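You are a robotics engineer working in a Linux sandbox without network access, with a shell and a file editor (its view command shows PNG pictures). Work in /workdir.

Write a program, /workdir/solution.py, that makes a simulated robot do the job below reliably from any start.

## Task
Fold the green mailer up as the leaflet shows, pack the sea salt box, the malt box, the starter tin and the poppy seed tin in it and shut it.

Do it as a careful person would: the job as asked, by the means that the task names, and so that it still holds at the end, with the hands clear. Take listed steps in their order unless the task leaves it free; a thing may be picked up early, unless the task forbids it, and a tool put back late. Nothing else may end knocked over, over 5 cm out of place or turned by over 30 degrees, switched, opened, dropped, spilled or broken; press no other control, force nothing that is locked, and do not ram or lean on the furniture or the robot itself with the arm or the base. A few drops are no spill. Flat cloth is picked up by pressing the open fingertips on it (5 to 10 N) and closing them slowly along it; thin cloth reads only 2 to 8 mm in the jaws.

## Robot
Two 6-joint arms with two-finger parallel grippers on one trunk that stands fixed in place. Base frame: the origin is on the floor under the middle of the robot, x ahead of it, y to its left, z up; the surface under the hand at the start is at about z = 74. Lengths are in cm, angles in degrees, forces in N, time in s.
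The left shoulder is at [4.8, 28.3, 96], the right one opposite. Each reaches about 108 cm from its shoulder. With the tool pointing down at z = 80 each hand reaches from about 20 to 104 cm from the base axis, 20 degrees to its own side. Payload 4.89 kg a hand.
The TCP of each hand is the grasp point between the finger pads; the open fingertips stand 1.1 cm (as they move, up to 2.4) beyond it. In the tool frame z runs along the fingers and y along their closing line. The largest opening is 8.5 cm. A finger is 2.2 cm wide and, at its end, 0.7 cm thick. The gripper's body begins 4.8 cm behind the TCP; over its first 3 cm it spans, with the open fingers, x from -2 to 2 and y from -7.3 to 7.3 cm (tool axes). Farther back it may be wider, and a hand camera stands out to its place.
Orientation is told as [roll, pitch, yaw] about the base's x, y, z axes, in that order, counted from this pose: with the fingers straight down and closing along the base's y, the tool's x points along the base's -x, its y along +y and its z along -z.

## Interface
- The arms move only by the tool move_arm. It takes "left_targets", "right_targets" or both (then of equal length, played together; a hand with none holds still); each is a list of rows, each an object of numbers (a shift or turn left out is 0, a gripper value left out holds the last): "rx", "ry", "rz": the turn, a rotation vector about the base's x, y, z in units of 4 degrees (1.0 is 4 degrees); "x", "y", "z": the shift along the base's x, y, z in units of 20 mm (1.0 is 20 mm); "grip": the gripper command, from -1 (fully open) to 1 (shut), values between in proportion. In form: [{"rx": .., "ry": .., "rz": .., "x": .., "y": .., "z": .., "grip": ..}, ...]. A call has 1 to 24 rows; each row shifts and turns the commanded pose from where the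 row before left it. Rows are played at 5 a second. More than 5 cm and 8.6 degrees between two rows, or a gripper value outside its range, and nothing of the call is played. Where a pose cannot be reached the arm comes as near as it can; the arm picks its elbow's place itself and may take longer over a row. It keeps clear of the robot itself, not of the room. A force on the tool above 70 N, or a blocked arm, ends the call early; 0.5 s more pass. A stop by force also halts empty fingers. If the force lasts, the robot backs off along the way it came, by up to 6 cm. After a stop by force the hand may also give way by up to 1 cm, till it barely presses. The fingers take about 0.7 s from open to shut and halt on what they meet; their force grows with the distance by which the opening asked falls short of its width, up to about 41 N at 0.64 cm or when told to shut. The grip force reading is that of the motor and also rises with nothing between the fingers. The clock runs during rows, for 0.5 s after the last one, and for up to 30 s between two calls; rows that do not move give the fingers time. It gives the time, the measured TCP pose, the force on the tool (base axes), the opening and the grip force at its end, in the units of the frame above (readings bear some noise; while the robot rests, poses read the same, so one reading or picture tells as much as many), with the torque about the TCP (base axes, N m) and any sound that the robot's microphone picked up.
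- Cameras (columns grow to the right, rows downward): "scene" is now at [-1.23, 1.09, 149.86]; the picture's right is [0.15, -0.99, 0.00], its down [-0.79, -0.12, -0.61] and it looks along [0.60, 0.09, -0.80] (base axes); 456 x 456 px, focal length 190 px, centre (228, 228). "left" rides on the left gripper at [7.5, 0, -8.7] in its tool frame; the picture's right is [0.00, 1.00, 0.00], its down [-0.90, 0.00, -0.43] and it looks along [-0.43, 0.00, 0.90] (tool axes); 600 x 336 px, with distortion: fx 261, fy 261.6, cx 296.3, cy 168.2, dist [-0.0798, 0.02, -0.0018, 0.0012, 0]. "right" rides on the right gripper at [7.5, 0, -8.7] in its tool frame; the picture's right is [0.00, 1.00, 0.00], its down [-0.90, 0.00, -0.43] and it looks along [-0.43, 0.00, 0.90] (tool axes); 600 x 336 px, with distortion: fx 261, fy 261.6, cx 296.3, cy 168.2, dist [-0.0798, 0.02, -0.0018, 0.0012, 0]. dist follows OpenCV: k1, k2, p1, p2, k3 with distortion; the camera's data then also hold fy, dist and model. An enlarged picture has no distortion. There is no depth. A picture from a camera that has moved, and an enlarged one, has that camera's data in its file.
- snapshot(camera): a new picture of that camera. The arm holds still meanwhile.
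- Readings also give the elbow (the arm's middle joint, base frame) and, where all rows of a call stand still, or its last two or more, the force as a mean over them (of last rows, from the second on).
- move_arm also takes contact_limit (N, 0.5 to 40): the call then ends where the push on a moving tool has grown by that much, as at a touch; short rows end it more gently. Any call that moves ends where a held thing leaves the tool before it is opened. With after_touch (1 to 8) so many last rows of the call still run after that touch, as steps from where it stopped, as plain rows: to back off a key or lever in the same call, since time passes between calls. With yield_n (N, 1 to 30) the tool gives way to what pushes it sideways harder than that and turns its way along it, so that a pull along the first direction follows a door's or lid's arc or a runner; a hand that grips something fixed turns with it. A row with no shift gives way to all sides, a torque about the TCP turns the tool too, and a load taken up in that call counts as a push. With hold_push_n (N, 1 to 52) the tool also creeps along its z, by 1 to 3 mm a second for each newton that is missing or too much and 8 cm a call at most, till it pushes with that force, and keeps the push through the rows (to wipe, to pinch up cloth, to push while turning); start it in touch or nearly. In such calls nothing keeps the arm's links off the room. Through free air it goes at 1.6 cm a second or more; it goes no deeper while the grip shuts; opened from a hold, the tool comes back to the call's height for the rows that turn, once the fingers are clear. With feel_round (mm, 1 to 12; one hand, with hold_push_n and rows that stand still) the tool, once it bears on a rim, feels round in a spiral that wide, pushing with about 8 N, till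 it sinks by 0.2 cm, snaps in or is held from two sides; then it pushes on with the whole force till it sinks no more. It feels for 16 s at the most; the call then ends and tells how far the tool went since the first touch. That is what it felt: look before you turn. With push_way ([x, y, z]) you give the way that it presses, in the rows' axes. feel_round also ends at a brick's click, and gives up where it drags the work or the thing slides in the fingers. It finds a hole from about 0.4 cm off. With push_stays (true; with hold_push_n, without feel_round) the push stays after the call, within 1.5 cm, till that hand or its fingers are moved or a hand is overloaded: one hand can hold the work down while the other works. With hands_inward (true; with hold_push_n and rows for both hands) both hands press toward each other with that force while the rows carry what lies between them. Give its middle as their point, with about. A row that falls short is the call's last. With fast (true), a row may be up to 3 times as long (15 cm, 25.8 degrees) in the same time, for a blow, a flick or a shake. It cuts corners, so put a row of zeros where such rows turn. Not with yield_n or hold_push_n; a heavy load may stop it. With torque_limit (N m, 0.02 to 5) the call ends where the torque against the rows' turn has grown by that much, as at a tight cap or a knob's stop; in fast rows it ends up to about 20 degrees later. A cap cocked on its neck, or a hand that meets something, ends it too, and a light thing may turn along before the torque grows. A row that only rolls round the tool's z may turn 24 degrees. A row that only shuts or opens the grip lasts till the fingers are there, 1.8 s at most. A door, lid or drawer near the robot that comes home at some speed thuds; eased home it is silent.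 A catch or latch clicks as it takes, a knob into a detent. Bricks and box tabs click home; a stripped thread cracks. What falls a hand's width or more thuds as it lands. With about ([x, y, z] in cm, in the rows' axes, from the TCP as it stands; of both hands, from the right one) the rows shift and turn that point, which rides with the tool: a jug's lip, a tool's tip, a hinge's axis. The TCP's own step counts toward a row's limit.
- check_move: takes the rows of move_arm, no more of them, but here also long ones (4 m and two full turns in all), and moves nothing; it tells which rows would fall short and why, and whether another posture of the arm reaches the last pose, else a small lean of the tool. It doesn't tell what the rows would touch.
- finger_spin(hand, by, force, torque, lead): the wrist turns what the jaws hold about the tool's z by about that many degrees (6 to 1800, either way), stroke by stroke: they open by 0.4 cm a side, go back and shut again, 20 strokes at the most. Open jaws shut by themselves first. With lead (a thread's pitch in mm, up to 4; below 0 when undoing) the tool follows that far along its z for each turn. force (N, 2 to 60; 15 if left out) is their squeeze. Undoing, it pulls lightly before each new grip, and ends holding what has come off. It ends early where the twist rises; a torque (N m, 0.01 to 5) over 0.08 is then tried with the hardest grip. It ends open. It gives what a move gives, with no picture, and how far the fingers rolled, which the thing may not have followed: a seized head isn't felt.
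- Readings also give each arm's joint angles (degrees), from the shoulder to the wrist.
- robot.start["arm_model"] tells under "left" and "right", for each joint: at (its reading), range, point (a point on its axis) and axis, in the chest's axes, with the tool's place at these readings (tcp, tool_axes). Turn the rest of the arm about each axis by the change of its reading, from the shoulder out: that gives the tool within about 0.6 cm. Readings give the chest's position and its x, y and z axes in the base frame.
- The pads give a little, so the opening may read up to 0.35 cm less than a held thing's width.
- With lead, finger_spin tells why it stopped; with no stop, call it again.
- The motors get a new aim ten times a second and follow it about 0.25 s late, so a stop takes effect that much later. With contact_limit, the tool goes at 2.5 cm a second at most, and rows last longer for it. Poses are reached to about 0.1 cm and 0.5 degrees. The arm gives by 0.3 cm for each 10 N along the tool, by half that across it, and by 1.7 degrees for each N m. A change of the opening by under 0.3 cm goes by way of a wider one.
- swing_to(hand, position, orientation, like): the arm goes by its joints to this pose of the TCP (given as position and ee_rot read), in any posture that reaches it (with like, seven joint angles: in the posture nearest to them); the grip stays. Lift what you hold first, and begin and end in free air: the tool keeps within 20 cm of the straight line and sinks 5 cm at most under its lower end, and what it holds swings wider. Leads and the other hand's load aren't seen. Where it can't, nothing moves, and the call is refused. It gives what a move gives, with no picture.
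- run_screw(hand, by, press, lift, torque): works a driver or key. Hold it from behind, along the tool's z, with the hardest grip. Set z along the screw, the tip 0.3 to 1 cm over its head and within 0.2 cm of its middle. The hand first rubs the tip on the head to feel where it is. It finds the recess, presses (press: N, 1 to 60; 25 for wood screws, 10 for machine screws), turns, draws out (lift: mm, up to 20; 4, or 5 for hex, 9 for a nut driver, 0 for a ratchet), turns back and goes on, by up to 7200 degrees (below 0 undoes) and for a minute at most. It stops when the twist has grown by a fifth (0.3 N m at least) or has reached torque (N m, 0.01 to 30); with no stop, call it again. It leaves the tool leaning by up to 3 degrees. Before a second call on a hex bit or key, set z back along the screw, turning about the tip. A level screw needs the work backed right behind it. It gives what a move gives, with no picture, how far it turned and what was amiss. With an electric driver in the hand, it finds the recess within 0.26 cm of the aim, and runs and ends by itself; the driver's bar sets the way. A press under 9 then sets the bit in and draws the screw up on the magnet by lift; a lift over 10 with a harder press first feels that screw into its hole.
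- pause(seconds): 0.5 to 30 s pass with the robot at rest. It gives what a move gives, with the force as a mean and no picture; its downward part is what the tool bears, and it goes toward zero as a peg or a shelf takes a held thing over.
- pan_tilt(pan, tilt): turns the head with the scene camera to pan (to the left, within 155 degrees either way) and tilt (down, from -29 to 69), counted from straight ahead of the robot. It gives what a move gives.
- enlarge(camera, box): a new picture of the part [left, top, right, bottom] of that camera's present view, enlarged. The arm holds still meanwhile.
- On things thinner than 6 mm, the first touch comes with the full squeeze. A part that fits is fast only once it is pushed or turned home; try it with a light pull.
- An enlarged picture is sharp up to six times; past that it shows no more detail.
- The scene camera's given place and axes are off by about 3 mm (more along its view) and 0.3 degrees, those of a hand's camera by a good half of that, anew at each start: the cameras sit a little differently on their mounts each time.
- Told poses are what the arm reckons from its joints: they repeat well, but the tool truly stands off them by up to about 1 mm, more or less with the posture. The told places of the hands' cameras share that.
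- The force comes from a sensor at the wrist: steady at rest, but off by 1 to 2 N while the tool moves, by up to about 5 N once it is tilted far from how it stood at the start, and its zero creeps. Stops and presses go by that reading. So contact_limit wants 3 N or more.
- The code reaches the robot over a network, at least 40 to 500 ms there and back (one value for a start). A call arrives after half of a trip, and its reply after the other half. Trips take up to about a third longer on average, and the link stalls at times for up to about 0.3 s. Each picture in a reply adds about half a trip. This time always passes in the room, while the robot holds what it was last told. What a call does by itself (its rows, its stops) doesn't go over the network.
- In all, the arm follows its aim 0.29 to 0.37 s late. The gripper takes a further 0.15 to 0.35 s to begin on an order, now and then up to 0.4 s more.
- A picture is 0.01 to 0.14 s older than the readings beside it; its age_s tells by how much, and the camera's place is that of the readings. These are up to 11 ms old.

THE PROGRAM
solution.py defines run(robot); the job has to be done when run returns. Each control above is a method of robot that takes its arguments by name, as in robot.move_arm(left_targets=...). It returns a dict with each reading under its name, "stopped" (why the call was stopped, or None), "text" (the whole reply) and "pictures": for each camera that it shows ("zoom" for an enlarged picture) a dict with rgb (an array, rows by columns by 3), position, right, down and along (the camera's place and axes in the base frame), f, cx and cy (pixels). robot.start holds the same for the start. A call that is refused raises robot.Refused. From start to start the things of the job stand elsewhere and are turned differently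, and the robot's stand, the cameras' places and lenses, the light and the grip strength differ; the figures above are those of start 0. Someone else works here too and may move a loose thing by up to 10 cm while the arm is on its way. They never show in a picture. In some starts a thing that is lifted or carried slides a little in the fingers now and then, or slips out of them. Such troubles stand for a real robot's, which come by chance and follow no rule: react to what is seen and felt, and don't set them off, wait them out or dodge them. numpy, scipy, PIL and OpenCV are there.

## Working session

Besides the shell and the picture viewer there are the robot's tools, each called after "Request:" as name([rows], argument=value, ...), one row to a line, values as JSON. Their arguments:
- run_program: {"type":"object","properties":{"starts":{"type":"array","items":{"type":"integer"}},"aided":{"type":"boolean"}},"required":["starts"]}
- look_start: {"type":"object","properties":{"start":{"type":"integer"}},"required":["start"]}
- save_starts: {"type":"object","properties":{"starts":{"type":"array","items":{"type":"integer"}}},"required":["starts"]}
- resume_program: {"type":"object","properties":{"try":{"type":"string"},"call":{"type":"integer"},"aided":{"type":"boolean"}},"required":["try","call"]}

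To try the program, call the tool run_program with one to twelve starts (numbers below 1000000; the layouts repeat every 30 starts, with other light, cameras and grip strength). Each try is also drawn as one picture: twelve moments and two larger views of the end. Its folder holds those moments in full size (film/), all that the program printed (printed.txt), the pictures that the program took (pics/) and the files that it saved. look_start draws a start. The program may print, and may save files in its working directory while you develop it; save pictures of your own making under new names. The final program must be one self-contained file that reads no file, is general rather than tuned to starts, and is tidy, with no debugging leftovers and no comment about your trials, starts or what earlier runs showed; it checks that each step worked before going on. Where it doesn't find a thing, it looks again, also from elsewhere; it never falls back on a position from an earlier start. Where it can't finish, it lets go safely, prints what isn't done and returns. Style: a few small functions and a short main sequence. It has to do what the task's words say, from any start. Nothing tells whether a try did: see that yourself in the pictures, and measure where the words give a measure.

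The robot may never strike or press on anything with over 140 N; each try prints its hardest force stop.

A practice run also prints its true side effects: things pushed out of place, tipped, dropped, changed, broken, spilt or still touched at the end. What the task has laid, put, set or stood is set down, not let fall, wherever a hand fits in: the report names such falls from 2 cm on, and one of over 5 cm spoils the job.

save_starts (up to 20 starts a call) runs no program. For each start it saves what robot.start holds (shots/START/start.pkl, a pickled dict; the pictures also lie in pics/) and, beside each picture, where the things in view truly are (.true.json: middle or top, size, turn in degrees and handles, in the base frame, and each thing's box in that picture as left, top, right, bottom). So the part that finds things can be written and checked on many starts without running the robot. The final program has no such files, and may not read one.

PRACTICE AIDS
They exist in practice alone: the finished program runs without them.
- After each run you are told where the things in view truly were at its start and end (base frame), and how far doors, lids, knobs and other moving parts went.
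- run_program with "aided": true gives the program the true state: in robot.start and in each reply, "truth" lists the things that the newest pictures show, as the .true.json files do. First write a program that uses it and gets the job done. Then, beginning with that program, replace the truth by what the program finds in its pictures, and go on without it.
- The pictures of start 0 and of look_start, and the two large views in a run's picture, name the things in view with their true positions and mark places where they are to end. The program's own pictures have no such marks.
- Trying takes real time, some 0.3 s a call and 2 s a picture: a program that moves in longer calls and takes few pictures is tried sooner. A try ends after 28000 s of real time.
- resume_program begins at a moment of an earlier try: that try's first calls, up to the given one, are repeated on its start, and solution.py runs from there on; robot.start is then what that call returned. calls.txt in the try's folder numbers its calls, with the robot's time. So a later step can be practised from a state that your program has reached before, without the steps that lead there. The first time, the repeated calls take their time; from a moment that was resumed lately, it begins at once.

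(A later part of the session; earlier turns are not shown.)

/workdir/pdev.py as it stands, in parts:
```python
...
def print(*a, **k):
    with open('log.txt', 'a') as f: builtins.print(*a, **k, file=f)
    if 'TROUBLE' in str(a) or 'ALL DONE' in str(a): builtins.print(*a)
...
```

Request:
run_program(starts=[625,632,639,646,653,660,667,674,681,688,695,702])

```text
start 625: the program ran to its end; ended at 594 s after 309 calls; force stops 0; side effects: none; picture: runs/123_start625/film.png
truly, at the start (base frame, cm): green mailer middle [72.3, -3.4, 74.1], turned -113.0 degrees; sea salt box middle [88.1, 25.3, 74.9], turned 89.0 degrees; green mailer inside top [72.7, -3.6, 74.3], turned -113.0 degrees; malt box middle [94.7, -37.6, 74.9], turned 83.0 degrees; starter tin middle [71.2, 29.8, 74.9], turned -55.0 degrees; poppy seed tin middle [67.6, -36.4, 74.9], turned -37.0 degrees; green mailer right inner wall middle [64.9, -21.1, 74.1], turned to 0.0 degrees (shut 90.0, open 0.0); green mailer right wall top middle [66.2, -18.0, 74.1], turned to 0.0 degrees (shut 90.0, open 0.0); green mailer left front ear middle [69.0, 10.3, 74.1], turned to -0.0 degrees (shut 90.0, open 0.0); green mailer right outer wall middle [67.5, -14.9, 74.1], turned to -0.0 degrees (shut 90.0, open 0.0); green mailer right back ear middle [75.6, -17.1, 74.1], turned to 0.0 degrees (shut 90.0, open 0.0); blue handle middle [70.9, 46.0, 77.0], turned 0.0 degrees; green mailer right front ear middle [60.3, -10.7, 74.1], turned to -0.0 degrees (shut 90.0, open 0.0); green mailer right lid wing middle [83.8, -19.5, 74.1], turned to 0.0 degrees (shut 90.0, open 0.0); green mailer left inner wall middle [79.7, 14.2, 74.1], turned to 0.0 degrees (shut 90.0, open 0.0);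 green mailer front wall middle [64.5, -0.2, 74.1], turned to 0.0 degrees (shut 90.0, open 0.0)
truly, at the end (base frame, cm): green mailer middle [73.8, -0.7, 74.1], turned -98.0 degrees; sea salt box middle [74.2, 2.0, 75.2], turned -8.0 degrees; green mailer inside top [74.2, -0.8, 74.3], turned -98.0 degrees; malt box middle [73.4, -3.7, 75.2], turned -7.0 degrees; starter tin middle [74.5, 2.3, 77.1], turned -63.0 degrees; green mailer left wall top middle [75.0, 8.2, 80.2], turned to 93.8 degrees (shut 90.0, open 0.0); green mailer right wall top middle [72.6, -9.7, 80.3], turned to 81.3 degrees (shut 90.0, open 0.0); green mailer left front ear middle [71.7, 8.6, 77.3], turned to 89.4 degrees (shut 90.0, open 0.0); green mailer right front ear middle [69.3, -9.2, 77.3], turned to 89.4 degrees (shut 90.0, open 0.0); blue handle middle [70.9, 46.0, 77.0], turned 0.0 degrees; green mailer left outer wall middle [75.0, 8.5, 77.2], turned to 89.6 degrees (shut 90.0, open 0.0); green mailer right outer wall middle [72.5, -10.0, 77.2], turned to 89.6 degrees (shut 90.0, open 0.0); green mailer left inner wall middle [74.9, 7.8, 77.2], turned to 85.5 degrees (shut 90.0, open 0.0); green mailer left lid wing middle [75.0, 7.4, 77.8], turned to 89.0 degrees (shut 90.0, open 0.0); green mailer right inner wall middle [72.6, -9.3, 77.4], turned to 98.0 degrees (shut 90.0, open 0.0); green mailer right lid wing middle [72.8, -8.4, 77.8], turned to 103.3 degrees (shut 90.0, open 0.0)
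truly, parts that move: green mailer right inner wall turns from 90 (shut) to 0 (open) degrees: 0 at the start, 0 to 108.9 on the way, 98 at the end; green mailer right wall top turns from 90 (shut) to 0 (open) degrees: 0 at the start, 0 to 98.5 on the way, 81.3 at the end; green mailer left front ear turns from 90 (shut) to 0 (open) degrees: -0 at the start, -0 to 165.4 on the way, 89.4 at the end; green mailer right outer wall turns from 90 (shut) to 0 (open) degrees: -0 at the start, -0 to 90.2 on the way, 89.6 at the end; green mailer right back ear turns from 90 (shut) to 0 (open) degrees: 0 at the start, -65.4 to 156.7 on the way, 89.5 at the end; green mailer right front ear turns from 90 (shut) to 0 (open) degrees: -0 at the start, -0 to 166 on the way, 89.4 at the end; green mailer right lid wing turns from 90 (shut) to 0 (open) degrees: 0 at the start, 0 to 172 on the way, 103.3 at the end; green mailer left inner wall turns from 90 (shut) to 0 (open) degrees: 0 at the start, 0 to 109.4 on the way, 85.5 at the end
The mailer is folded, packed and shut.

start 632: the program ran to its end; ended at 657 s after 326 calls; force stops 0; side effects: none; picture: runs/123_start632/film.png
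truly, at the start (base frame, cm): green mailer middle [72.8, 5.4, 74.1], turned -79.0 degrees; sea salt box middle [73.7, 37.6, 74.9], turned 98.0 degrees; green mailer inside top [73.2, 5.5, 74.3], turned -79.0 degrees; malt box middle [90.5, -14.4, 74.9], turned -1.0 degrees; starter tin middle [101.1, 27.1, 74.9], turned -136.0 degrees; poppy seed tin middle [94.5, -24.4, 74.9], turned 23.0 degrees; green mailer left inner wall middle [69.1, 24.2, 74.1], turned to 0.0 degrees (shut 90.0, open 0.0); green mailer left wall top middle [69.7, 20.9, 74.1], turned to 0.0 degrees (shut 90.0, open 0.0); green mailer left outer wall middle [70.4, 17.6, 74.1], turned to -0.0 degrees (shut 90.0, open 0.0); green mailer left back ear middle [78.7, 18.2, 74.1], turned to 0.0 degrees (shut 90.0, open 0.0); green mailer left front ear middle [62.4, 14.9, 74.1], turned to -0.0 degrees (shut 90.0, open 0.0); green mailer left lid wing middle [87.2, 18.9, 74.1], turned to 0.0 degrees (shut 90.0, open 0.0); blue handle middle [70.9, 56.0, 77.0], turned 0.0 degrees; green mailer right front ear middle [66.9, -7.4, 74.1], turned to -0.0 degrees (shut 90.0, open 0.0); red handle middle [80.9, 55.0, 77.0], turned 0.0 degrees; green mailer right inner wall middle [76.6, -13.3, 74.1], turned to 0.0 degrees (shut 90.0, open 0.0)
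truly, at the end (base frame, cm): green mailer middle [73.9, 0.9, 74.1], turned -96.0 degrees; sea salt box middle [74.5, 3.7, 75.2], turned 173.0 degrees; green mailer inside top [74.3, 0.8, 74.3], turned -96.0 degrees; malt box middle [73.6, -1.8, 75.2], turned -6.0 degrees; starter tin middle [74.2, 4.6, 77.1], turned -148.0 degrees; green mailer right wall top middle [72.9, -8.1, 80.3], turned to 83.1 degrees (shut 90.0, open 0.0); green mailer left wall top middle [74.9, 9.8, 80.3], turned to 82.5 degrees (shut 90.0, open 0.0); green mailer right front ear middle [69.5, -7.7, 77.3], turned to 89.6 degrees (shut 90.0, open 0.0); green mailer left front ear middle [71.5, 10.2, 77.3], turned to 89.4 degrees (shut 90.0, open 0.0); green mailer right outer wall middle [72.9, -8.4, 77.2], turned to 89.6 degrees (shut 90.0, open 0.0); green mailer left outer wall middle [74.9, 10.1, 77.2], turned to 89.6 degrees (shut 90.0, open 0.0); green mailer right inner wall middle [72.9, -7.7, 77.3], turned to 96.1 degrees (shut 90.0, open 0.0); green mailer left inner wall middle [74.8, 9.4, 77.3], turned to 96.7 degrees (shut 90.0, open 0.0); green mailer left lid wing middle [74.9, 9.0, 77.8], turned to 89.0 degrees (shut 90.0, open 0.0); green mailer right lid wing middle [73.1, -6.8, 77.8], turned to 103.2 degrees (shut 90.0, open 0.0); green mailer lid middle [73.9, 0.8, 80.0], turned to 91.3 degrees (shut 90.0, open 0.0)
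truly, parts that move: green mailer left inner wall turns from 90 (shut) to 0 (open) degrees: 0 at the start, 0 to 109.7 on the way, 96.7 at the end; green mailer left wall top turns from 90 (shut) to 0 (open) degrees: 0 at the start, 0 to 98.6 on the way, 82.5 at the end; green mailer left outer wall turns from 90 (shut) to 0 (open) degrees: -0 at the start, -0 to 90.1 on the way, 89.6 at the end; green mailer left back ear turns from 90 (shut) to 0 (open) degrees: 0 at the start, -69.7 to 158.9 on the way, 89.5 at the end; green mailer left front ear turns from 90 (shut) to 0 (open) degrees: -0 at the start, -0 to 166.3 on the way, 89.4 at the end; green mailer left lid wing turns from 90 (shut) to 0 (open) degrees: 0 at the start, 0 to 154 on the way, 89 at the end; green mailer right front ear turns from 90 (shut) to 0 (open) degrees: -0 at the start, -0 to 166.7 on the way, 89.6 at the end; green mailer right inner wall turns from 90 (shut) to 0 (open) degrees: 0 at the start, 0 to 108.4 on the way, 96.1 at the end
The mailer is folded, packed and shut.

start 639: the program ran to its end; ended at 659 s after 325 calls; force stops 0; side effects: none; picture: runs/123_start639/film.png
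truly, at the start (base frame, cm): green mailer middle [72.9, 5.7, 74.1], turned -61.0 degrees; sea salt box middle [90.5, 36.5, 74.9], turned -110.0 degrees; green mailer inside top [73.3, 5.9, 74.3], turned -61.0 degrees; malt box middle [90.0, -38.2, 74.9], turned -147.0 degrees; starter tin middle [72.8, 36.9, 74.9], turned 60.0 degrees; poppy seed tin middle [75.4, -20.0, 74.9], turned -71.0 degrees; blue handle middle [70.9, 46.0, 77.0], turned 0.0 degrees; yellow handle middle [69.9, 54.5, 77.0], turned 0.0 degrees; red handle middle [80.9, 45.0, 77.0], turned 0.0 degrees; green handle middle [79.9, 53.5, 77.0], turned 0.0 degrees; carrying post middle [91.4, 51.0, 80.8], turned -90.0 degrees; green mailer right front ear middle [71.1, -8.3, 74.1], turned to -0.0 degrees (shut 90.0, open 0.0); green mailer left inner wall middle [63.7, 22.4, 74.1], turned to 0.0 degrees (shut 90.0, open 0.0); green mailer front wall middle [65.6, 1.6, 74.1], turned to 0.0 degrees (shut 90.0, open 0.0); green mailer left wall top middle [65.3, 19.5, 74.1], turned to 0.0 degrees (shut 90.0, open 0.0); green mailer left back ear middle [74.7, 19.7, 74.1], turned to 0.0 degrees (shut 90.0, open 0.0)
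truly, at the end (base frame, cm): green mailer middle [73.9, 1.5, 74.1], turned -95.0 degrees; sea salt box middle [74.4, 4.3, 75.2], turned 175.0 degrees; green mailer inside top [74.3, 1.5, 74.3], turned -95.0 degrees; malt box middle [74.0, -1.3, 75.2], turned 177.0 degrees; starter tin middle [74.2, 4.8, 77.1], turned -13.0 degrees; poppy seed tin middle [73.8, -1.7, 77.1], turned -74.0 degrees; blue handle middle [70.9, 46.0, 77.0], turned 0.0 degrees; green mailer right wall top middle [73.1, -7.5, 80.3], turned to 82.0 degrees (shut 90.0, open 0.0); green mailer left wall top middle [74.6, 10.5, 80.3], turned to 81.7 degrees (shut 90.0, open 0.0); green mailer right front ear middle [69.8, -7.2, 77.3], turned to 89.6 degrees (shut 90.0, open 0.0); green mailer left front ear middle [71.2, 10.7, 77.3], turned to 89.5 degrees (shut 90.0, open 0.0); green mailer right outer wall middle [73.1, -7.8, 77.2], turned to 89.6 degrees (shut 90.0, open 0.0); green mailer left outer wall middle [74.6, 10.8, 77.2], turned to 89.6 degrees (shut 90.0, open 0.0); green mailer right inner wall middle [73.2, -7.1, 77.3], turned to 97.2 degrees (shut 90.0, open 0.0); green mailer left inner wall middle [74.5, 10.1, 77.4], turned to 97.5 degrees (shut 90.0, open 0.0); green mailer left lid wing middle [74.6, 9.7, 77.8], turned to 89.0 degrees (shut 90.0, open 0.0)
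truly, parts that move: green mailer right front ear turns from 90 (shut) to 0 (open) degrees: -0 at the start, -0 to 166 on the way, 89.6 at the end; green mailer left inner wall turns from 90 (shut) to 0 (open) degrees: 0 at the start, 0 to 109.1 on the way, 97.5 at the end; green mailer front wall turns from 90 (shut) to 0 (open) degrees: 0 at the start, -2.7 to 90 on the way, 82.9 at the end; green mailer left wall top turns from 90 (shut) to 0 (open) degrees: 0 at the start, 0 to 99 on the way, 81.7 at the end; green mailer left back ear turns from 90 (shut) to 0 (open) degrees: 0 at the start, -68.3 to 158.7 on the way, 89.5 at the end; green mailer left outer wall turns from 90 (shut) to 0 (open) degrees: -0 at the start, -0 to 90.3 on the way, 89.6 at the end; green mailer back wall turns from 90 (shut) to 0 (open) degrees: -0 at the start, -0.2 to 160.6 on the way, 91.3 at the end; green mailer left lid wing turns from 90 (shut) to 0 (open) degrees: 0 at the start, 0 to 157.6 on the way, 89 at the end
The mailer is folded, packed and shut.

start 646: the program ran to its end; ended at 629 s after 315 calls; force stops 0; side effects: none; picture: runs/123_start646/film.png
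truly, at the start (base frame, cm): green mailer middle [73.5, -5.9, 74.1], turned -101.0 degrees; sea salt box middle [95.0, 10.8, 74.9], turned -88.0 degrees; green mailer inside top [73.9, -5.9, 74.3], turned -101.0 degrees; malt box middle [68.9, -39.8, 74.9], turned -65.0 degrees; starter tin middle [91.8, 27.3, 74.9], turned -77.0 degrees; poppy seed tin middle [92.5, -35.3, 74.9], turned 49.0 degrees; green mailer right inner wall middle [70.0, -24.6, 74.1], turned to 0.0 degrees (shut 90.0, open 0.0); green mailer right wall top middle [70.6, -21.4, 74.1], turned to 0.0 degrees (shut 90.0, open 0.0); green mailer right outer wall middle [71.2, -18.0, 74.1], turned to -0.0 degrees (shut 90.0, open 0.0); green mailer right front ear middle [63.2, -15.5, 74.1], turned to -0.0 degrees (shut 90.0, open 0.0); green mailer right back ear middle [79.6, -18.6, 74.1], turned to 0.0 degrees (shut 90.0, open 0.0); green mailer left front ear middle [67.4, 6.9, 74.1], turned to -0.0 degrees (shut 90.0, open 0.0); blue handle middle [70.9, 36.0, 77.0], turned 0.0 degrees; green mailer front wall middle [65.2, -4.3, 74.1], turned to 0.0 degrees (shut 90.0, open 0.0); green mailer left inner wall middle [77.0, 12.9, 74.1], turned to 0.0 degrees (shut 90.0, open 0.0); green mailer right lid wing middle [88.1, -19.2, 74.1], turned to 0.0 degrees (shut 90.0, open 0.0)
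truly, at the end (base frame, cm): green mailer middle [73.3, -6.1, 74.1], turned -93.0 degrees; sea salt box middle [73.6, -2.9, 75.2], turned -1.0 degrees; green mailer inside top [73.7, -6.1, 74.3], turned -93.0 degrees; malt box middle [73.3, -9.0, 75.2], turned -2.0 degrees; starter tin middle [73.4, -2.9, 77.1], turned -73.0 degrees; poppy seed tin middle [73.0, -9.4, 77.1], turned 43.0 degrees; blue handle middle [70.9, 36.0, 77.0], turned 0.0 degrees; green mailer left wall top middle [73.7, 2.9, 80.3], turned to 82.7 degrees (shut 90.0, open 0.0); green mailer right wall top middle [72.9, -15.1, 80.3], turned to 82.6 degrees (shut 90.0, open 0.0); green mailer left front ear middle [70.3, 3.1, 77.3], turned to 89.6 degrees (shut 90.0, open 0.0); green mailer right front ear middle [69.5, -14.9, 77.3], turned to 89.6 degrees (shut 90.0, open 0.0); green mailer left outer wall middle [73.7, 3.3, 77.2], turned to 89.6 degrees (shut 90.0, open 0.0); green mailer right outer wall middle [72.9, -15.4, 77.2], turned to 89.6 degrees (shut 90.0, open 0.0); green mailer left inner wall middle [73.6, 2.6, 77.3], turned to 96.6 degrees (shut 90.0, open 0.0); green mailer left lid wing middle [73.7, 2.2, 77.8], turned to 89.0 degrees (shut 90.0, open 0.0); red handle middle [80.9, 35.0, 77.0], turned 0.0 degrees
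truly, parts that move: green mailer right inner wall turns from 90 (shut) to 0 (open) degrees: 0 at the start, 0 to 109.9 on the way, 96.7 at the end; green mailer right wall top turns from 90 (shut) to 0 (open) degrees: 0 at the start, 0 to 98.9 on the way, 82.6 at the end; green mailer right outer wall turns from 90 (shut) to 0 (open) degrees: -0 at the start, -0 to 90.2 on the way, 89.6 at the end; green mailer right front ear turns from 90 (shut) to 0 (open) degrees: -0 at the start, -0 to 167.4 on the way, 89.6 at the end; green mailer right back ear turns from 90 (shut) to 0 (open) degrees: 0 at the start, -71.5 to 158.7 on the way, 89.5 at the end; green mailer left front ear turns from 90 (shut) to 0 (open) degrees: -0 at the start, -0 to 168.7 on the way, 89.6 at the end; green mailer front wall turns from 90 (shut) to 0 (open) degrees: 0 at the start, -2.9 to 90 on the way, 83 at the end; green mailer left inner wall turns from 90 (shut) to 0 (open) degrees: 0 at the start, 0 to 109.4 on the way, 96.6 at the end
The mailer is folded, packed and shut.

start 653: the program ran to its end; ended at 689 s after 324 calls; force stops 0; side effects: none; picture: runs/123_start653/film.png
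truly, at the start (base frame, cm): green mailer middle [73.6, -1.4, 74.1], turned -115.0 degrees; sea salt box middle [79.6, 25.5, 74.9], turned 60.0 degrees; green mailer inside top [74.0, -1.6, 74.3], turned -115.0 degrees; malt box middle [75.7, -28.5, 74.9], turned 155.0 degrees; starter tin middle [91.0, 23.4, 74.9], turned -154.0 degrees; poppy seed tin middle [86.0, -37.1, 74.9], turned 104.0 degrees; blue handle middle [70.9, 41.0, 77.0], turned 0.0 degrees; green mailer right inner wall middle [65.5, -18.7, 74.1], turned to 0.0 degrees (shut 90.0, open 0.0); green mailer right wall top middle [66.9, -15.7, 74.1], turned to 0.0 degrees (shut 90.0, open 0.0); red handle middle [80.9, 40.0, 77.0], turned 0.0 degrees; green mailer right outer wall middle [68.4, -12.6, 74.1], turned to -0.0 degrees (shut 90.0, open 0.0); yellow handle middle [69.9, 49.5, 77.0], turned 0.0 degrees; green mailer right front ear middle [61.3, -8.2, 74.1], turned to -0.0 degrees (shut 90.0, open 0.0); green handle middle [79.9, 48.5, 77.0], turned 0.0 degrees; green mailer right back ear middle [76.3, -15.2, 74.1], turned to 0.0 degrees (shut 90.0, open 0.0); carrying post middle [91.4, 46.0, 80.8], turned -90.0 degrees
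truly, at the end (base frame, cm): green mailer middle [73.7, -2.5, 74.1], turned -95.0 degrees; sea salt box middle [74.5, 0.5, 75.2], turned -8.0 degrees; green mailer inside top [74.1, -2.5, 74.3], turned -95.0 degrees; malt box middle [73.3, -5.5, 75.2], turned 176.0 degrees; starter tin middle [74.5, 1.0, 77.1], turned -166.0 degrees; poppy seed tin middle [73.5, -5.7, 77.1], turned 94.0 degrees; blue handle middle [70.9, 41.0, 77.0], turned 0.0 degrees; green mailer left wall top middle [74.5, 6.5, 80.3], turned to 83.1 degrees (shut 90.0, open 0.0); green mailer right wall top middle [72.8, -11.5, 80.3], turned to 81.9 degrees (shut 90.0, open 0.0); green mailer left front ear middle [71.1, 6.8, 77.3], turned to 89.6 degrees (shut 90.0, open 0.0); green mailer right front ear middle [69.4, -11.1, 77.3], turned to 89.4 degrees (shut 90.0, open 0.0); green mailer left outer wall middle [74.6, 6.8, 77.2], turned to 89.6 degrees (shut 90.0, open 0.0); red handle middle [80.9, 40.0, 77.0], turned 0.0 degrees; green mailer right outer wall middle [72.8, -11.8, 77.2], turned to 89.6 degrees (shut 90.0, open 0.0); green mailer left inner wall middle [74.5, 6.1, 77.3], turned to 96.2 degrees (shut 90.0, open 0.0); green mailer left lid wing middle [74.5, 5.7, 77.8], turned to 89.0 degrees (shut 90.0, open 0.0)
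truly, parts that move: green mailer right inner wall turns from 90 (shut) to 0 (open) degrees: 0 at the start, 0 to 109.1 on the way, 97.4 at the end; green mailer right wall top turns from 90 (shut) to 0 (open) degrees: 0 at the start, 0 to 99.1 on the way, 81.9 at the end; green mailer right outer wall turns from 90 (shut) to 0 (open) degrees: -0 at the start, -0 to 90.2 on the way, 89.6 at the end; green mailer right front ear turns from 90 (shut) to 0 (open) degrees: -0 at the start, -0 to 166.6 on the way, 89.4 at the end; green mailer right back ear turns from 90 (shut) to 0 (open) degrees: 0 at the start, -70.2 to 158.3 on the way, 89.5 at the end; green mailer back wall turns from 90 (shut) to 0 (open) degrees: -0 at the start, -0.2 to 160.9 on the way, 91.3 at the end; green mailer right lid wing turns from 90 (shut) to 0 (open) degrees: 0 at the start, 0 to 172 on the way, 103.2 at the end; green mailer lid turns from 90 (shut) to 0 (open) degrees: -0 at the start, -5.2 to 91.3 on the way, 91.3 at the end
The mailer is folded, packed and shut.

start 660: the program ran to its end; ended at 606 s after 326 calls; force stops 0; side effects: none; picture: runs/123_start660/film.png
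truly, at the start (base frame, cm): green mailer middle [77.4, -2.9, 74.1], turned -37.0 degrees; sea salt box middle [69.2, 24.1, 74.9], turned -160.0 degrees; green mailer inside top [77.6, -2.6, 74.3], turned -37.0 degrees; malt box middle [67.5, -29.8, 74.9], turned 172.0 degrees; starter tin middle [86.3, 27.5, 74.9], turned 69.0 degrees; poppy seed tin middle [83.0, -29.1, 74.9], turned 25.0 degrees; green mailer left lid wing middle [79.1, 16.8, 74.1], turned to 0.0 degrees (shut 90.0, open 0.0); green mailer left back ear middle [73.3, 10.6, 74.1], turned to 0.0 degrees (shut 90.0, open 0.0); green mailer left inner wall middle [62.1, 8.6, 74.1], turned to 0.0 degrees (shut 90.0, open 0.0); green mailer left wall top middle [64.7, 6.6, 74.1], turned to -0.0 degrees (shut 90.0, open 0.0); blue handle middle [70.9, 46.0, 77.0], turned 0.0 degrees; green mailer left outer wall middle [67.5, 4.5, 74.1], turned to -0.0 degrees (shut 90.0, open 0.0); red handle middle [80.9, 45.0, 77.0], turned 0.0 degrees; green mailer lid middle [87.4, 10.5, 74.1], turned to -0.0 degrees (shut 90.0, open 0.0); green mailer tuck flap middle [92.2, 16.9, 74.1], turned to -0.0 degrees (shut 90.0, open 0.0); green mailer back wall middle [82.5, 3.9, 74.1], turned to -0.0 degrees (shut 90.0, open 0.0)
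truly, at the end (base frame, cm): green mailer middle [73.6, -0.3, 74.1], turned -95.0 degrees; sea salt box middle [74.1, 2.6, 75.2], turned 177.0 degrees; green mailer inside top [74.0, -0.4, 74.3], turned -95.0 degrees; malt box middle [73.8, -3.2, 75.2], turned 175.0 degrees; starter tin middle [73.8, 3.0, 77.1], turned 69.0 degrees; poppy seed tin middle [73.3, -3.7, 77.1], turned 29.0 degrees; green mailer left wall top middle [74.4, 8.7, 80.2], turned to 93.9 degrees (shut 90.0, open 0.0); green mailer right wall top middle [72.8, -9.3, 80.3], turned to 84.2 degrees (shut 90.0, open 0.0); green mailer left front ear middle [71.1, 9.0, 77.3], turned to 89.4 degrees (shut 90.0, open 0.0); green mailer right front ear middle [69.5, -9.0, 77.3], turned to 89.4 degrees (shut 90.0, open 0.0); blue handle middle [70.9, 46.0, 77.0], turned 0.0 degrees; green mailer left outer wall middle [74.4, 9.0, 77.2], turned to 89.6 degrees (shut 90.0, open 0.0); green mailer right outer wall middle [72.7, -9.6, 77.2], turned to 89.6 degrees (shut 90.0, open 0.0); green mailer left inner wall middle [74.4, 8.3, 77.2], turned to 85.4 degrees (shut 90.0, open 0.0); green mailer left lid wing middle [74.4, 7.9, 77.8], turned to 89.0 degrees (shut 90.0, open 0.0); green mailer right inner wall middle [72.8, -8.9, 77.3], turned to 95.1 degrees (shut 90.0, open 0.0)
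truly, parts that move: green mailer left lid wing turns from 90 (shut) to 0 (open) degrees: 0 at the start, 0 to 157.6 on the way, 89 at the end; green mailer left back ear turns from 90 (shut) to 0 (open) degrees: 0 at the start, -57.3 to 160.3 on the way, 89.5 at the end; green mailer left inner wall turns from 90 (shut) to 0 (open) degrees: 0 at the start, 0 to 109 on the way, 85.4 at the end; green mailer left wall top turns from 90 (shut) to 0 (open) degrees: -0 at the start, -0.5 to 99.2 on the way, 93.9 at the end; green mailer left outer wall turns from 90 (shut) to 0 (open) degrees: -0 at the start, -0 to 90.4 on the way, 89.6 at the end; green mailer lid turns from 90 (shut) to 0 (open) degrees: -0 at the start, -5 to 91.3 on the way, 91.3 at the end; green mailer tuck flap turns from 90 (shut) to 0 (open) degrees: -0 at the start, -0 to 117.7 on the way, 88.2 at the end; green mailer back wall turns from 90 (shut) to 0 (open) degrees: -0 at the start, -0.3 to 157.4 on the way, 91.3 at the end
The mailer is folded, packed and shut.

start 667: the program ran to its end; ended at 704 s after 371 calls; force stops 0; side effects: none; picture: runs/123_start667/film.png
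truly, at the start (base frame, cm): green mailer middle [78.5, 11.4, 74.1], turned -117.0 degrees; sea salt box middle [91.3, 43.8, 74.9], turned -17.0 degrees; green mailer inside top [78.8, 11.3, 74.3], turned -117.0 degrees; malt box middle [67.2, -19.8, 74.9], turned 90.0 degrees; starter tin middle [76.7, 36.1, 74.9], turned -172.0 degrees; poppy seed tin middle [76.6, -14.9, 74.9], turned 115.0 degrees; green mailer right inner wall middle [69.9, -5.7, 74.1], turned to 0.0 degrees (shut 90.0, open 0.0); green mailer right wall top middle [71.4, -2.7, 74.1], turned to 0.0 degrees (shut 90.0, open 0.0); green mailer right outer wall middle [72.9, 0.3, 74.1], turned to -0.0 degrees (shut 90.0, open 0.0); green mailer right back ear middle [80.8, -2.5, 74.1], turned to 0.0 degrees (shut 90.0, open 0.0); green mailer right front ear middle [66.0, 5.0, 74.1], turned to -0.0 degrees (shut 90.0, open 0.0); green mailer right lid wing middle [88.8, -5.4, 74.1], turned to 0.0 degrees (shut 90.0, open 0.0); blue handle middle [70.9, 56.0, 77.0], turned 0.0 degrees; green mailer back wall middle [86.0, 7.7, 74.1], turned to -0.0 degrees (shut 90.0, open 0.0); green mailer left front ear middle [76.1, 25.3, 74.1], turned to -0.0 degrees (shut 90.0, open 0.0); green mailer front wall middle [70.9, 15.2, 74.1], turned to 0.0 degrees (shut 90.0, open 0.0)
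truly, at the end (base frame, cm): green mailer middle [73.6, -0.3, 74.1], turned -96.0 degrees; sea salt box middle [74.4, 3.1, 75.2], turned -8.0 degrees; green mailer inside top [74.0, -0.3, 74.3], turned -96.0 degrees; malt box middle [73.4, -3.5, 75.2], turned 175.0 degrees; starter tin middle [74.0, 3.3, 77.1], turned -121.0 degrees; poppy seed tin middle [73.3, -3.8, 77.1], turned 103.0 degrees; green mailer left wall top middle [74.5, 8.7, 80.3], turned to 81.6 degrees (shut 90.0, open 0.0); green mailer right wall top middle [72.7, -9.2, 80.3], turned to 85.5 degrees (shut 90.0, open 0.0); green mailer left front ear middle [71.2, 9.0, 77.3], turned to 89.4 degrees (shut 90.0, open 0.0); green mailer right front ear middle [69.3, -8.9, 77.3], turned to 89.6 degrees (shut 90.0, open 0.0); green mailer left outer wall middle [74.6, 9.0, 77.2], turned to 89.6 degrees (shut 90.0, open 0.0); green mailer left inner wall middle [74.5, 8.3, 77.4], turned to 97.6 degrees (shut 90.0, open 0.0); green mailer right outer wall middle [72.7, -9.6, 77.2], turned to 89.5 degrees (shut 90.0, open 0.0); green mailer left lid wing middle [74.5, 7.9, 77.8], turned to 89.0 degrees (shut 90.0, open 0.0); green mailer right inner wall middle [72.7, -8.9, 77.3], turned to 93.8 degrees (shut 90.0, open 0.0); green mailer right lid wing middle [72.9, -7.9, 77.8], turned to 103.2 degrees (shut 90.0, open 0.0)
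truly, parts that move: green mailer right inner wall turns from 90 (shut) to 0 (open) degrees: 0 at the start, 0 to 98.9 on the way, 93.8 at the end; green mailer right wall top turns from 90 (shut) to 0 (open) degrees: 0 at the start, -0.5 to 99 on the way, 85.5 at the end; green mailer right outer wall turns from 90 (shut) to 0 (open) degrees: -0 at the start, -0 to 90.2 on the way, 89.5 at the end; green mailer right back ear turns from 90 (shut) to 0 (open) degrees: 0 at the start, -64.9 to 155.6 on the way, 89.5 at the end; green mailer right front ear turns from 90 (shut) to 0 (open) degrees: -0 at the start, -0 to 165.6 on the way, 89.6 at the end; green mailer right lid wing turns from 90 (shut) to 0 (open) degrees: 0 at the start, 0 to 172 on the way, 103.2 at the end; green mailer back wall turns from 90 (shut) to 0 (open) degrees: -0 at the start, -0.3 to 159.6 on the way, 91.3 at the end; green mailer left front ear turns from 90 (shut) to 0 (open) degrees: -0 at the start, -0 to 167.2 on the way, 89.4 at the end
The mailer is folded, packed and shut.

start 674: the program ran to its end; ended at 725 s after 333 calls; force stops 0; side effects: none; picture: runs/123_start674/film.png
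truly, at the start (base frame, cm): green mailer middle [73.2, 3.8, 74.1], turned -96.0 degrees; sea salt box middle [73.8, 35.1, 74.9], turned -72.0 degrees; green mailer inside top [73.6, 3.7, 74.3], turned -96.0 degrees; malt box middle [73.7, -25.4, 74.9], turned -93.0 degrees; starter tin middle [82.5, 34.7, 74.9], turned 154.0 degrees; poppy seed tin middle [86.1, -33.4, 74.9], turned 165.0 degrees; green mailer right inner wall middle [71.2, -15.2, 74.1], turned to 0.0 degrees (shut 90.0, open 0.0); green mailer left front ear middle [66.2, 16.0, 74.1], turned to -0.0 degrees (shut 90.0, open 0.0); green mailer right wall top middle [71.5, -11.9, 74.1], turned to 0.0 degrees (shut 90.0, open 0.0); green mailer right outer wall middle [71.9, -8.6, 74.1], turned to -0.0 degrees (shut 90.0, open 0.0); green mailer right front ear middle [63.7, -6.6, 74.1], turned to -0.0 degrees (shut 90.0, open 0.0); green mailer front wall middle [64.9, 4.7, 74.1], turned to 0.0 degrees (shut 90.0, open 0.0); green mailer left wall top middle [75.0, 19.5, 74.1], turned to 0.0 degrees (shut 90.0, open 0.0); green mailer right back ear middle [80.3, -8.4, 74.1], turned to 0.0 degrees (shut 90.0, open 0.0); green mailer left outer wall middle [74.6, 16.1, 74.1], turned to -0.0 degrees (shut 90.0, open 0.0); green mailer left inner wall middle [75.3, 22.8, 74.1], turned to 0.0 degrees (shut 90.0, open 0.0)
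truly, at the end (base frame, cm): green mailer middle [73.0, 0.5, 74.1], turned -95.0 degrees; sea salt box middle [73.3, 3.4, 75.2], turned 175.0 degrees; green mailer inside top [73.4, 0.4, 74.3], turned -95.0 degrees; malt box middle [72.9, -2.3, 75.2], turned 176.0 degrees; starter tin middle [73.2, 3.8, 77.1], turned 139.0 degrees; poppy seed tin middle [72.7, -2.8, 77.1], turned 166.0 degrees; green mailer right wall top middle [72.2, -8.5, 80.3], turned to 85.7 degrees (shut 90.0, open 0.0); green mailer left wall top middle [73.8, 9.4, 80.2], turned to 93.9 degrees (shut 90.0, open 0.0); blue handle middle [70.9, 46.0, 77.0], turned 0.0 degrees; green mailer right front ear middle [68.9, -8.2, 77.3], turned to 89.4 degrees (shut 90.0, open 0.0); green mailer left front ear middle [70.5, 9.7, 77.3], turned to 89.4 degrees (shut 90.0, open 0.0); green mailer right outer wall middle [72.2, -8.9, 77.2], turned to 89.6 degrees (shut 90.0, open 0.0); green mailer left outer wall middle [73.9, 9.8, 77.2], turned to 89.6 degrees (shut 90.0, open 0.0); green mailer right inner wall middle [72.2, -8.2, 77.3], turned to 93.7 degrees (shut 90.0, open 0.0); green mailer left inner wall middle [73.8, 9.1, 77.2], turned to 85.4 degrees (shut 90.0, open 0.0); green mailer left lid wing middle [73.8, 8.7, 77.8], turned to 89.0 degrees (shut 90.0, open 0.0)
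truly, parts that move: green mailer right inner wall turns from 90 (shut) to 0 (open) degrees: 0 at the start, 0 to 105.9 on the way, 93.7 at the end; green mailer left front ear turns from 90 (shut) to 0 (open) degrees: -0 at the start, -0 to 167.1 on the way, 89.4 at the end; green mailer right wall top turns from 90 (shut) to 0 (open) degrees: 0 at the start, -0.6 to 99.2 on the way, 85.7 at the end; green mailer right outer wall turns from 90 (shut) to 0 (open) degrees: -0 at the start, -0 to 90.3 on the way, 89.6 at the end; green mailer right front ear turns from 90 (shut) to 0 (open) degrees: -0 at the start, -0 to 167.4 on the way, 89.4 at the end; green mailer front wall turns from 90 (shut) to 0 (open) degrees: 0 at the start, -2.9 to 89.9 on the way, 84.7 at the end; green mailer left wall top turns from 90 (shut) to 0 (open) degrees: 0 at the start, 0 to 94.3 on the way, 93.9 at the end; green mailer right back ear turns from 90 (shut) to 0 (open) degrees: 0 at the start, -73 to 159.4 on the way, 89.5 at the end
The mailer is folded, packed and shut.

start 681: the program ran to its end; ended at 712 s after 335 calls; force stops 0; side effects: none; picture: runs/123_start681/film.png
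truly, at the start (base frame, cm): green mailer middle [85.7, -5.0, 74.1], turned 73.0 degrees; sea salt box middle [75.3, 26.0, 74.9], turned 34.0 degrees; green mailer inside top [85.4, -4.9, 74.3], turned 73.0 degrees; malt box middle [87.8, -38.1, 74.9], turned 120.0 degrees; starter tin middle [86.8, 38.4, 74.9], turned 79.0 degrees; poppy seed tin middle [72.0, -31.9, 74.9], turned -73.0 degrees; green mailer left lid wing middle [66.6, -10.0, 74.1], turned to 0.0 degrees (shut 90.0, open 0.0); green mailer tuck flap middle [62.2, 2.3, 74.1], turned to -0.0 degrees (shut 90.0, open 0.0); green mailer right lid wing middle [72.8, 10.0, 74.1], turned to 0.0 degrees (shut 90.0, open 0.0); green mailer left back ear middle [74.4, -13.4, 74.1], turned to 0.0 degrees (shut 90.0, open 0.0); green mailer lid middle [69.7, 0.0, 74.1], turned to -0.0 degrees (shut 90.0, open 0.0); green mailer left inner wall middle [80.0, -23.2, 74.1], turned to 0.0 degrees (shut 90.0, open 0.0); green mailer left wall top middle [81.0, -20.1, 74.1], turned to 0.0 degrees (shut 90.0, open 0.0); green mailer right back ear middle [81.2, 8.3, 74.1], turned to 0.0 degrees (shut 90.0, open 0.0); green mailer left outer wall middle [82.0, -16.8, 74.1], turned to -0.0 degrees (shut 90.0, open 0.0); green mailer back wall middle [77.7, -2.5, 74.1], turned to -0.0 degrees (shut 90.0, open 0.0)
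truly, at the end (base frame, cm): green mailer middle [73.5, 0.2, 74.1], turned -90.0 degrees; sea salt box middle [73.9, 3.1, 75.2], turned -1.0 degrees; green mailer inside top [73.9, 0.2, 74.3], turned -90.0 degrees; malt box middle [73.7, -2.5, 75.2], turned 179.0 degrees; starter tin middle [73.9, 3.9, 77.1], turned 106.0 degrees; green mailer left wall top middle [73.6, 9.3, 80.2], turned to 93.9 degrees (shut 90.0, open 0.0); green mailer right wall top middle [73.5, -8.8, 80.3], turned to 85.4 degrees (shut 90.0, open 0.0); green mailer left front ear middle [70.3, 9.3, 77.3], turned to 89.4 degrees (shut 90.0, open 0.0); green mailer right front ear middle [70.2, -8.8, 77.3], turned to 89.4 degrees (shut 90.0, open 0.0); green mailer left outer wall middle [73.6, 9.6, 77.2], turned to 89.6 degrees (shut 90.0, open 0.0); green mailer right outer wall middle [73.5, -9.1, 77.2], turned to 89.6 degrees (shut 90.0, open 0.0); blue handle middle [70.9, 46.0, 77.0], turned 0.0 degrees; green mailer left inner wall middle [73.6, 8.9, 77.2], turned to 85.4 degrees (shut 90.0, open 0.0); green mailer left lid wing middle [73.7, 8.5, 77.8], turned to 89.0 degrees (shut 90.0, open 0.0); green mailer right inner wall middle [73.5, -8.4, 77.3], turned to 93.9 degrees (shut 90.0, open 0.0); green mailer right lid wing middle [73.5, -7.4, 77.8], turned to 103.3 degrees (shut 90.0, open 0.0)
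truly, parts that move: green mailer left lid wing turns from 90 (shut) to 0 (open) degrees: 0 at the start, 0 to 159.4 on the way, 89 at the end; green mailer tuck flap turns from 90 (shut) to 0 (open) degrees: -0 at the start, -0 to 114.2 on the way, 88.2 at the end; green mailer right lid wing turns from 90 (shut) to 0 (open) degrees: 0 at the start, -0.1 to 172 on the way, 103.3 at the end; green mailer left back ear turns from 90 (shut) to 0 (open) degrees: 0 at the start, -71 to 159.5 on the way, 89.5 at the end; green mailer lid turns from 90 (shut) to 0 (open) degrees: -0 at the start, -5.3 to 91.3 on the way, 91.3 at the end; green mailer left inner wall turns from 90 (shut) to 0 (open) degrees: 0 at the start, 0 to 103.7 on the way, 85.4 at the end; green mailer left wall top turns from 90 (shut) to 0 (open) degrees: 0 at the start, -0.6 to 99.1 on the way, 93.9 at the end; green mailer right back ear turns from 90 (shut) to 0 (open) degrees: 0 at the start, -71 to 158.4 on the way, 89.5 at the end
The mailer is folded, packed and shut.

start 688: the program ran to its end; ended at 617 s after 313 calls; force stops 0; side effects: none; picture: runs/123_start688/film.png
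truly, at the start (base frame, cm): green mailer middle [74.0, -5.9, 74.1], turned -97.0 degrees; sea salt box middle [75.9, 22.7, 74.9], turned -135.0 degrees; green mailer inside top [74.4, -6.0, 74.3], turned -97.0 degrees; malt box middle [66.8, -32.4, 74.9], turned -148.0 degrees; starter tin middle [65.5, 18.7, 74.9], turned -141.0 degrees; poppy seed tin middle [82.7, -35.9, 74.9], turned 76.0 degrees; green mailer right inner wall middle [71.6, -24.9, 74.1], turned to 0.0 degrees (shut 90.0, open 0.0); green mailer right wall top middle [72.0, -21.6, 74.1], turned to 0.0 degrees (shut 90.0, open 0.0); green mailer right front ear middle [64.3, -16.1, 74.1], turned to -0.0 degrees (shut 90.0, open 0.0); green mailer left front ear middle [67.1, 6.4, 74.1], turned to -0.0 degrees (shut 90.0, open 0.0); green mailer right outer wall middle [72.4, -18.2, 74.1], turned to -0.0 degrees (shut 90.0, open 0.0); green mailer front wall middle [65.6, -4.9, 74.1], turned to 0.0 degrees (shut 90.0, open 0.0); green mailer right back ear middle [80.8, -18.2, 74.1], turned to 0.0 degrees (shut 90.0, open 0.0); green mailer left wall top middle [75.9, 9.8, 74.1], turned to 0.0 degrees (shut 90.0, open 0.0); green mailer left inner wall middle [76.4, 13.1, 74.1], turned to 0.0 degrees (shut 90.0, open 0.0); green mailer left outer wall middle [75.5, 6.4, 74.1], turned to -0.0 degrees (shut 90.0, open 0.0)
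truly, at the end (base frame, cm): green mailer middle [73.5, -9.2, 74.1], turned -96.0 degrees; sea salt box middle [73.9, -6.4, 75.2], turned 175.0 degrees; green mailer inside top [73.9, -9.3, 74.3], turned -96.0 degrees; malt box middle [73.7, -12.2, 75.2], turned 176.0 degrees; starter tin middle [74.2, -5.9, 77.1], turned -154.0 degrees; poppy seed tin middle [73.5, -12.6, 77.1], turned 66.0 degrees; green mailer left wall top middle [74.4, -0.2, 80.2], turned to 93.9 degrees (shut 90.0, open 0.0); green mailer right wall top middle [72.6, -18.2, 80.3], turned to 84.3 degrees (shut 90.0, open 0.0); green mailer left front ear middle [71.1, 0.1, 77.3], turned to 89.4 degrees (shut 90.0, open 0.0); green mailer right front ear middle [69.3, -17.9, 77.3], turned to 89.4 degrees (shut 90.0, open 0.0); green mailer left outer wall middle [74.4, 0.1, 77.2], turned to 89.6 degrees (shut 90.0, open 0.0); green mailer right outer wall middle [72.6, -18.5, 77.2], turned to 89.6 degrees (shut 90.0, open 0.0); green mailer left inner wall middle [74.3, -0.6, 77.2], turned to 85.4 degrees (shut 90.0, open 0.0); green mailer right inner wall middle [72.6, -17.8, 77.3], turned to 95.0 degrees (shut 90.0, open 0.0); green mailer left lid wing middle [74.4, -1.0, 77.8], turned to 89.0 degrees (shut 90.0, open 0.0); green mailer right lid wing middle [72.8, -16.9, 77.8], turned to 103.3 degrees (shut 90.0, open 0.0)
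truly, parts that move: green mailer right inner wall turns from 90 (shut) to 0 (open) degrees: 0 at the start, 0 to 99.6 on the way, 95 at the end; green mailer right wall top turns from 90 (shut) to 0 (open) degrees: 0 at the start, 0 to 99.1 on the way, 84.3 at the end; green mailer right front ear turns from 90 (shut) to 0 (open) degrees: -0 at the start, -0 to 167.3 on the way, 89.4 at the end; green mailer left front ear turns from 90 (shut) to 0 (open) degrees: -0 at the start, -0 to 166.1 on the way, 89.4 at the end; green mailer right outer wall turns from 90 (shut) to 0 (open) degrees: -0 at the start, -0 to 90.3 on the way, 89.6 at the end; green mailer front wall turns from 90 (shut) to 0 (open) degrees: 0 at the start, -3 to 90.3 on the way, 84.8 at the end; green mailer right back ear turns from 90 (shut) to 0 (open) degrees: 0 at the start, -68.2 to 159.4 on the way, 89.5 at the end; green mailer left wall top turns from 90 (shut) to 0 (open) degrees: 0 at the start, -0.6 to 98.9 on the way, 93.9 at the end
The mailer is folded, packed and shut.

start 695: the program ran to its end; ended at 636 s after 312 calls; force stops 0; side effects: none; picture: runs/123_start695/film.png
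truly, at the start (base frame, cm): green mailer middle [75.9, 2.0, 74.1], turned -75.0 degrees; sea salt box middle [83.9, 36.1, 74.9], turned -171.0 degrees; green mailer inside top [76.3, 2.1, 74.3], turned -75.0 degrees; malt box middle [95.8, -15.6, 74.9], turned 5.0 degrees; starter tin middle [86.7, 26.1, 74.9], turned -40.0 degrees; poppy seed tin middle [68.4, -27.1, 74.9], turned 114.0 degrees; green mailer right front ear middle [70.8, -11.1, 74.1], turned to -0.0 degrees (shut 90.0, open 0.0); blue handle middle [70.9, 46.0, 77.0], turned 0.0 degrees; green mailer left inner wall middle [71.0, 20.5, 74.1], turned to 0.0 degrees (shut 90.0, open 0.0); green mailer right inner wall middle [80.9, -16.4, 74.1], turned to 0.0 degrees (shut 90.0, open 0.0); green mailer right wall top middle [80.0, -13.2, 74.1], turned to 0.0 degrees (shut 90.0, open 0.0); red handle middle [80.9, 45.0, 77.0], turned 0.0 degrees; green mailer left wall top middle [71.8, 17.3, 74.1], turned to 0.0 degrees (shut 90.0, open 0.0); green mailer right outer wall middle [79.1, -9.9, 74.1], turned to -0.0 degrees (shut 90.0, open 0.0); yellow handle middle [69.9, 54.5, 77.0], turned 0.0 degrees; green mailer front wall middle [67.8, -0.1, 74.1], turned to 0.0 degrees (shut 90.0, open 0.0)
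truly, at the end (base frame, cm): green mailer middle [73.5, 1.6, 74.1], turned -100.0 degrees; sea salt box middle [74.3, 4.8, 75.2], turned 168.0 degrees; green mailer inside top [73.9, 1.5, 74.3], turned -100.0 degrees; malt box middle [73.3, -1.3, 75.2], turned -10.0 degrees; starter tin middle [74.3, 5.1, 77.1], turned -54.0 degrees; blue handle middle [70.9, 46.0, 77.0], turned 0.0 degrees; green mailer left wall top middle [75.1, 10.5, 80.3], turned to 85.0 degrees (shut 90.0, open 0.0); green mailer right wall top middle [71.9, -7.3, 80.3], turned to 82.3 degrees (shut 90.0, open 0.0); green mailer left front ear middle [71.7, 11.1, 77.3], turned to 89.7 degrees (shut 90.0, open 0.0); green mailer right front ear middle [68.5, -6.7, 77.3], turned to 89.4 degrees (shut 90.0, open 0.0); red handle middle [80.9, 45.0, 77.0], turned 0.0 degrees; green mailer left outer wall middle [75.1, 10.8, 77.2], turned to 89.5 degrees (shut 90.0, open 0.0); green mailer right outer wall middle [71.8, -7.6, 77.2], turned to 89.6 degrees (shut 90.0, open 0.0); green mailer left inner wall middle [75.0, 10.1, 77.3], turned to 94.3 degrees (shut 90.0, open 0.0); green mailer right inner wall middle [71.9, -6.9, 77.3], turned to 96.9 degrees (shut 90.0, open 0.0); green mailer left lid wing middle [75.0, 9.7, 77.8], turned to 89.0 degrees (shut 90.0, open 0.0)
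truly, parts that move: green mailer right front ear turns from 90 (shut) to 0 (open) degrees: -0 at the start, -0 to 167.7 on the way, 89.4 at the end; green mailer left inner wall turns from 90 (shut) to 0 (open) degrees: 0 at the start, 0 to 109.5 on the way, 94.3 at the end; green mailer right inner wall turns from 90 (shut) to 0 (open) degrees: 0 at the start, 0 to 109.1 on the way, 96.9 at the end; green mailer right wall top turns from 90 (shut) to 0 (open) degrees: 0 at the start, -0.6 to 98.6 on the way, 82.3 at the end; green mailer left wall top turns from 90 (shut) to 0 (open) degrees: 0 at the start, 0 to 98.3 on the way, 85 at the end; green mailer right outer wall turns from 90 (shut) to 0 (open) degrees: -0 at the start, -0 to 90 on the way, 89.6 at the end; green mailer front wall turns from 90 (shut) to 0 (open) degrees: 0 at the start, -2.7 to 90.4 on the way, 83.1 at the end; green mailer left front ear turns from 90 (shut) to 0 (open) degrees: -0 at the start, -0 to 165.9 on the way, 89.7 at the end
The mailer is folded, packed and shut.

start 702: the program ran to its end; ended at 720 s after 462 calls; force stops 0; side effects: none; picture: runs/123_start702/film.png
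truly, at the start (base frame, cm): green mailer middle [75.8, -6.8, 74.1], turned -73.0 degrees; sea salt box middle [90.3, 31.8, 74.9], turned -17.0 degrees; green mailer inside top [76.2, -6.7, 74.3], turned -73.0 degrees; malt box middle [93.1, -22.8, 74.9], turned -101.0 degrees; starter tin middle [86.2, 21.4, 74.9], turned 146.0 degrees; poppy seed tin middle [104.4, -22.3, 74.9], turned 45.0 degrees; green mailer right front ear middle [71.3, -20.1, 74.1], turned to -0.0 degrees (shut 90.0, open 0.0); green mailer front wall middle [67.8, -9.3, 74.1], turned to 0.0 degrees (shut 90.0, open 0.0); green mailer right outer wall middle [79.6, -18.6, 74.1], turned to -0.0 degrees (shut 90.0, open 0.0); green mailer right wall top middle [80.6, -21.8, 74.1], turned to 0.0 degrees (shut 90.0, open 0.0); green mailer right inner wall middle [81.6, -25.0, 74.1], turned to 0.0 degrees (shut 90.0, open 0.0); green mailer right back ear middle [87.2, -15.1, 74.1], turned to 0.0 degrees (shut 90.0, open 0.0); green mailer left front ear middle [64.5, 1.6, 74.1], turned to -0.0 degrees (shut 90.0, open 0.0); green mailer back wall middle [83.9, -4.2, 74.1], turned to -0.0 degrees (shut 90.0, open 0.0); green mailer left outer wall middle [72.1, 5.1, 74.1], turned to -0.0 degrees (shut 90.0, open 0.0); yellow handle middle [74.9, 49.5, 77.0], turned 0.0 degrees
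truly, at the end (base frame, cm): green mailer middle [78.5, -3.2, 74.1], turned -92.0 degrees; sea salt box middle [79.4, -0.3, 75.2], turned -2.0 degrees; green mailer inside top [78.9, -3.2, 74.3], turned -92.0 degrees; malt box middle [78.8, -6.0, 75.2], turned 179.0 degrees; starter tin middle [79.0, 0.2, 77.1], turned 139.0 degrees; blue handle middle [75.9, 41.0, 77.0], turned 0.0 degrees; green mailer left wall top middle [78.8, 5.8, 80.2], turned to 93.9 degrees (shut 90.0, open 0.0); green mailer right wall top middle [78.1, -12.2, 80.3], turned to 81.8 degrees (shut 90.0, open 0.0); green mailer left front ear middle [75.6, 5.9, 77.3], turned to 89.4 degrees (shut 90.0, open 0.0); green mailer right front ear middle [74.8, -12.1, 77.3], turned to 89.4 degrees (shut 90.0, open 0.0); green mailer left outer wall middle [78.9, 6.2, 77.2], turned to 89.6 degrees (shut 90.0, open 0.0); green mailer right outer wall middle [78.1, -12.5, 77.2], turned to 89.6 degrees (shut 90.0, open 0.0); green mailer left inner wall middle [78.8, 5.4, 77.2], turned to 85.4 degrees (shut 90.0, open 0.0); green mailer left lid wing middle [78.9, 5.0, 77.8], turned to 89.0 degrees (shut 90.0, open 0.0); green mailer right inner wall middle [78.1, -11.8, 77.4], turned to 97.5 degrees (shut 90.0, open 0.0); green mailer right lid wing middle [78.3, -10.9, 77.8], turned to 103.2 degrees (shut 90.0, open 0.0)
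truly, parts that move: green mailer right front ear turns from 90 (shut) to 0 (open) degrees: -0 at the start, -0 to 166.2 on the way, 89.4 at the end; green mailer front wall turns from 90 (shut) to 0 (open) degrees: 0 at the start, -3.1 to 89.9 on the way, 84.7 at the end; green mailer right outer wall turns from 90 (shut) to 0 (open) degrees: -0 at the start, -0 to 90 on the way, 89.6 at the end; green mailer right wall top turns from 90 (shut) to 0 (open) degrees: 0 at the start, 0 to 97.3 on the way, 81.8 at the end; green mailer right inner wall turns from 90 (shut) to 0 (open) degrees: 0 at the start, 0 to 109.5 on the way, 97.5 at the end; green mailer right back ear turns from 90 (shut) to 0 (open) degrees: 0 at the start, -54.5 to 157.9 on the way, 89.5 at the end; green mailer left front ear turns from 90 (shut) to 0 (open) degrees: -0 at the start, -0 to 167.9 on the way, 89.4 at the end; green mailer back wall turns from 90 (shut) to 0 (open) degrees: -0 at the start, -0.4 to 156.6 on the way, 91.3 at the end
The mailer is folded, packed and shut.
```

```bash
cd /workdir; ls runs/123_start625/film; python3 - <<'EOF'
import glob, json, cv2, numpy as np
ims=[]
for d in sorted(glob.glob('runs/123_*')):
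    f=sorted(glob.glob(d+'/film/*.png'))[-1]
    im=cv2.imread(f); ims.append(im); cv2.putText(im,d[-3:],(5,25),0,0.9,(0,0,255),2)
print(ims[0].shape)
h,w=ims[0].shape[:2]
s=400/w
ims=[cv2.resize(i,None,fx=s,fy=s,interpolation=cv2.INTER_AREA) for i in ims]
cv2.imwrite('m_end123.png',np.vstack([np.hstack(ims[i:i+4]) for i in (0,4,8)]))
EOF
```

```text
00_0s.png
01_21s.png
02_52s.png
03_82s.png
04_114s.png
05_143s.png
06_194s.png
07_247s.png
08_311s.png
09_386s.png
10_481s.png
11_594s.png
(400, 640, 3)
```

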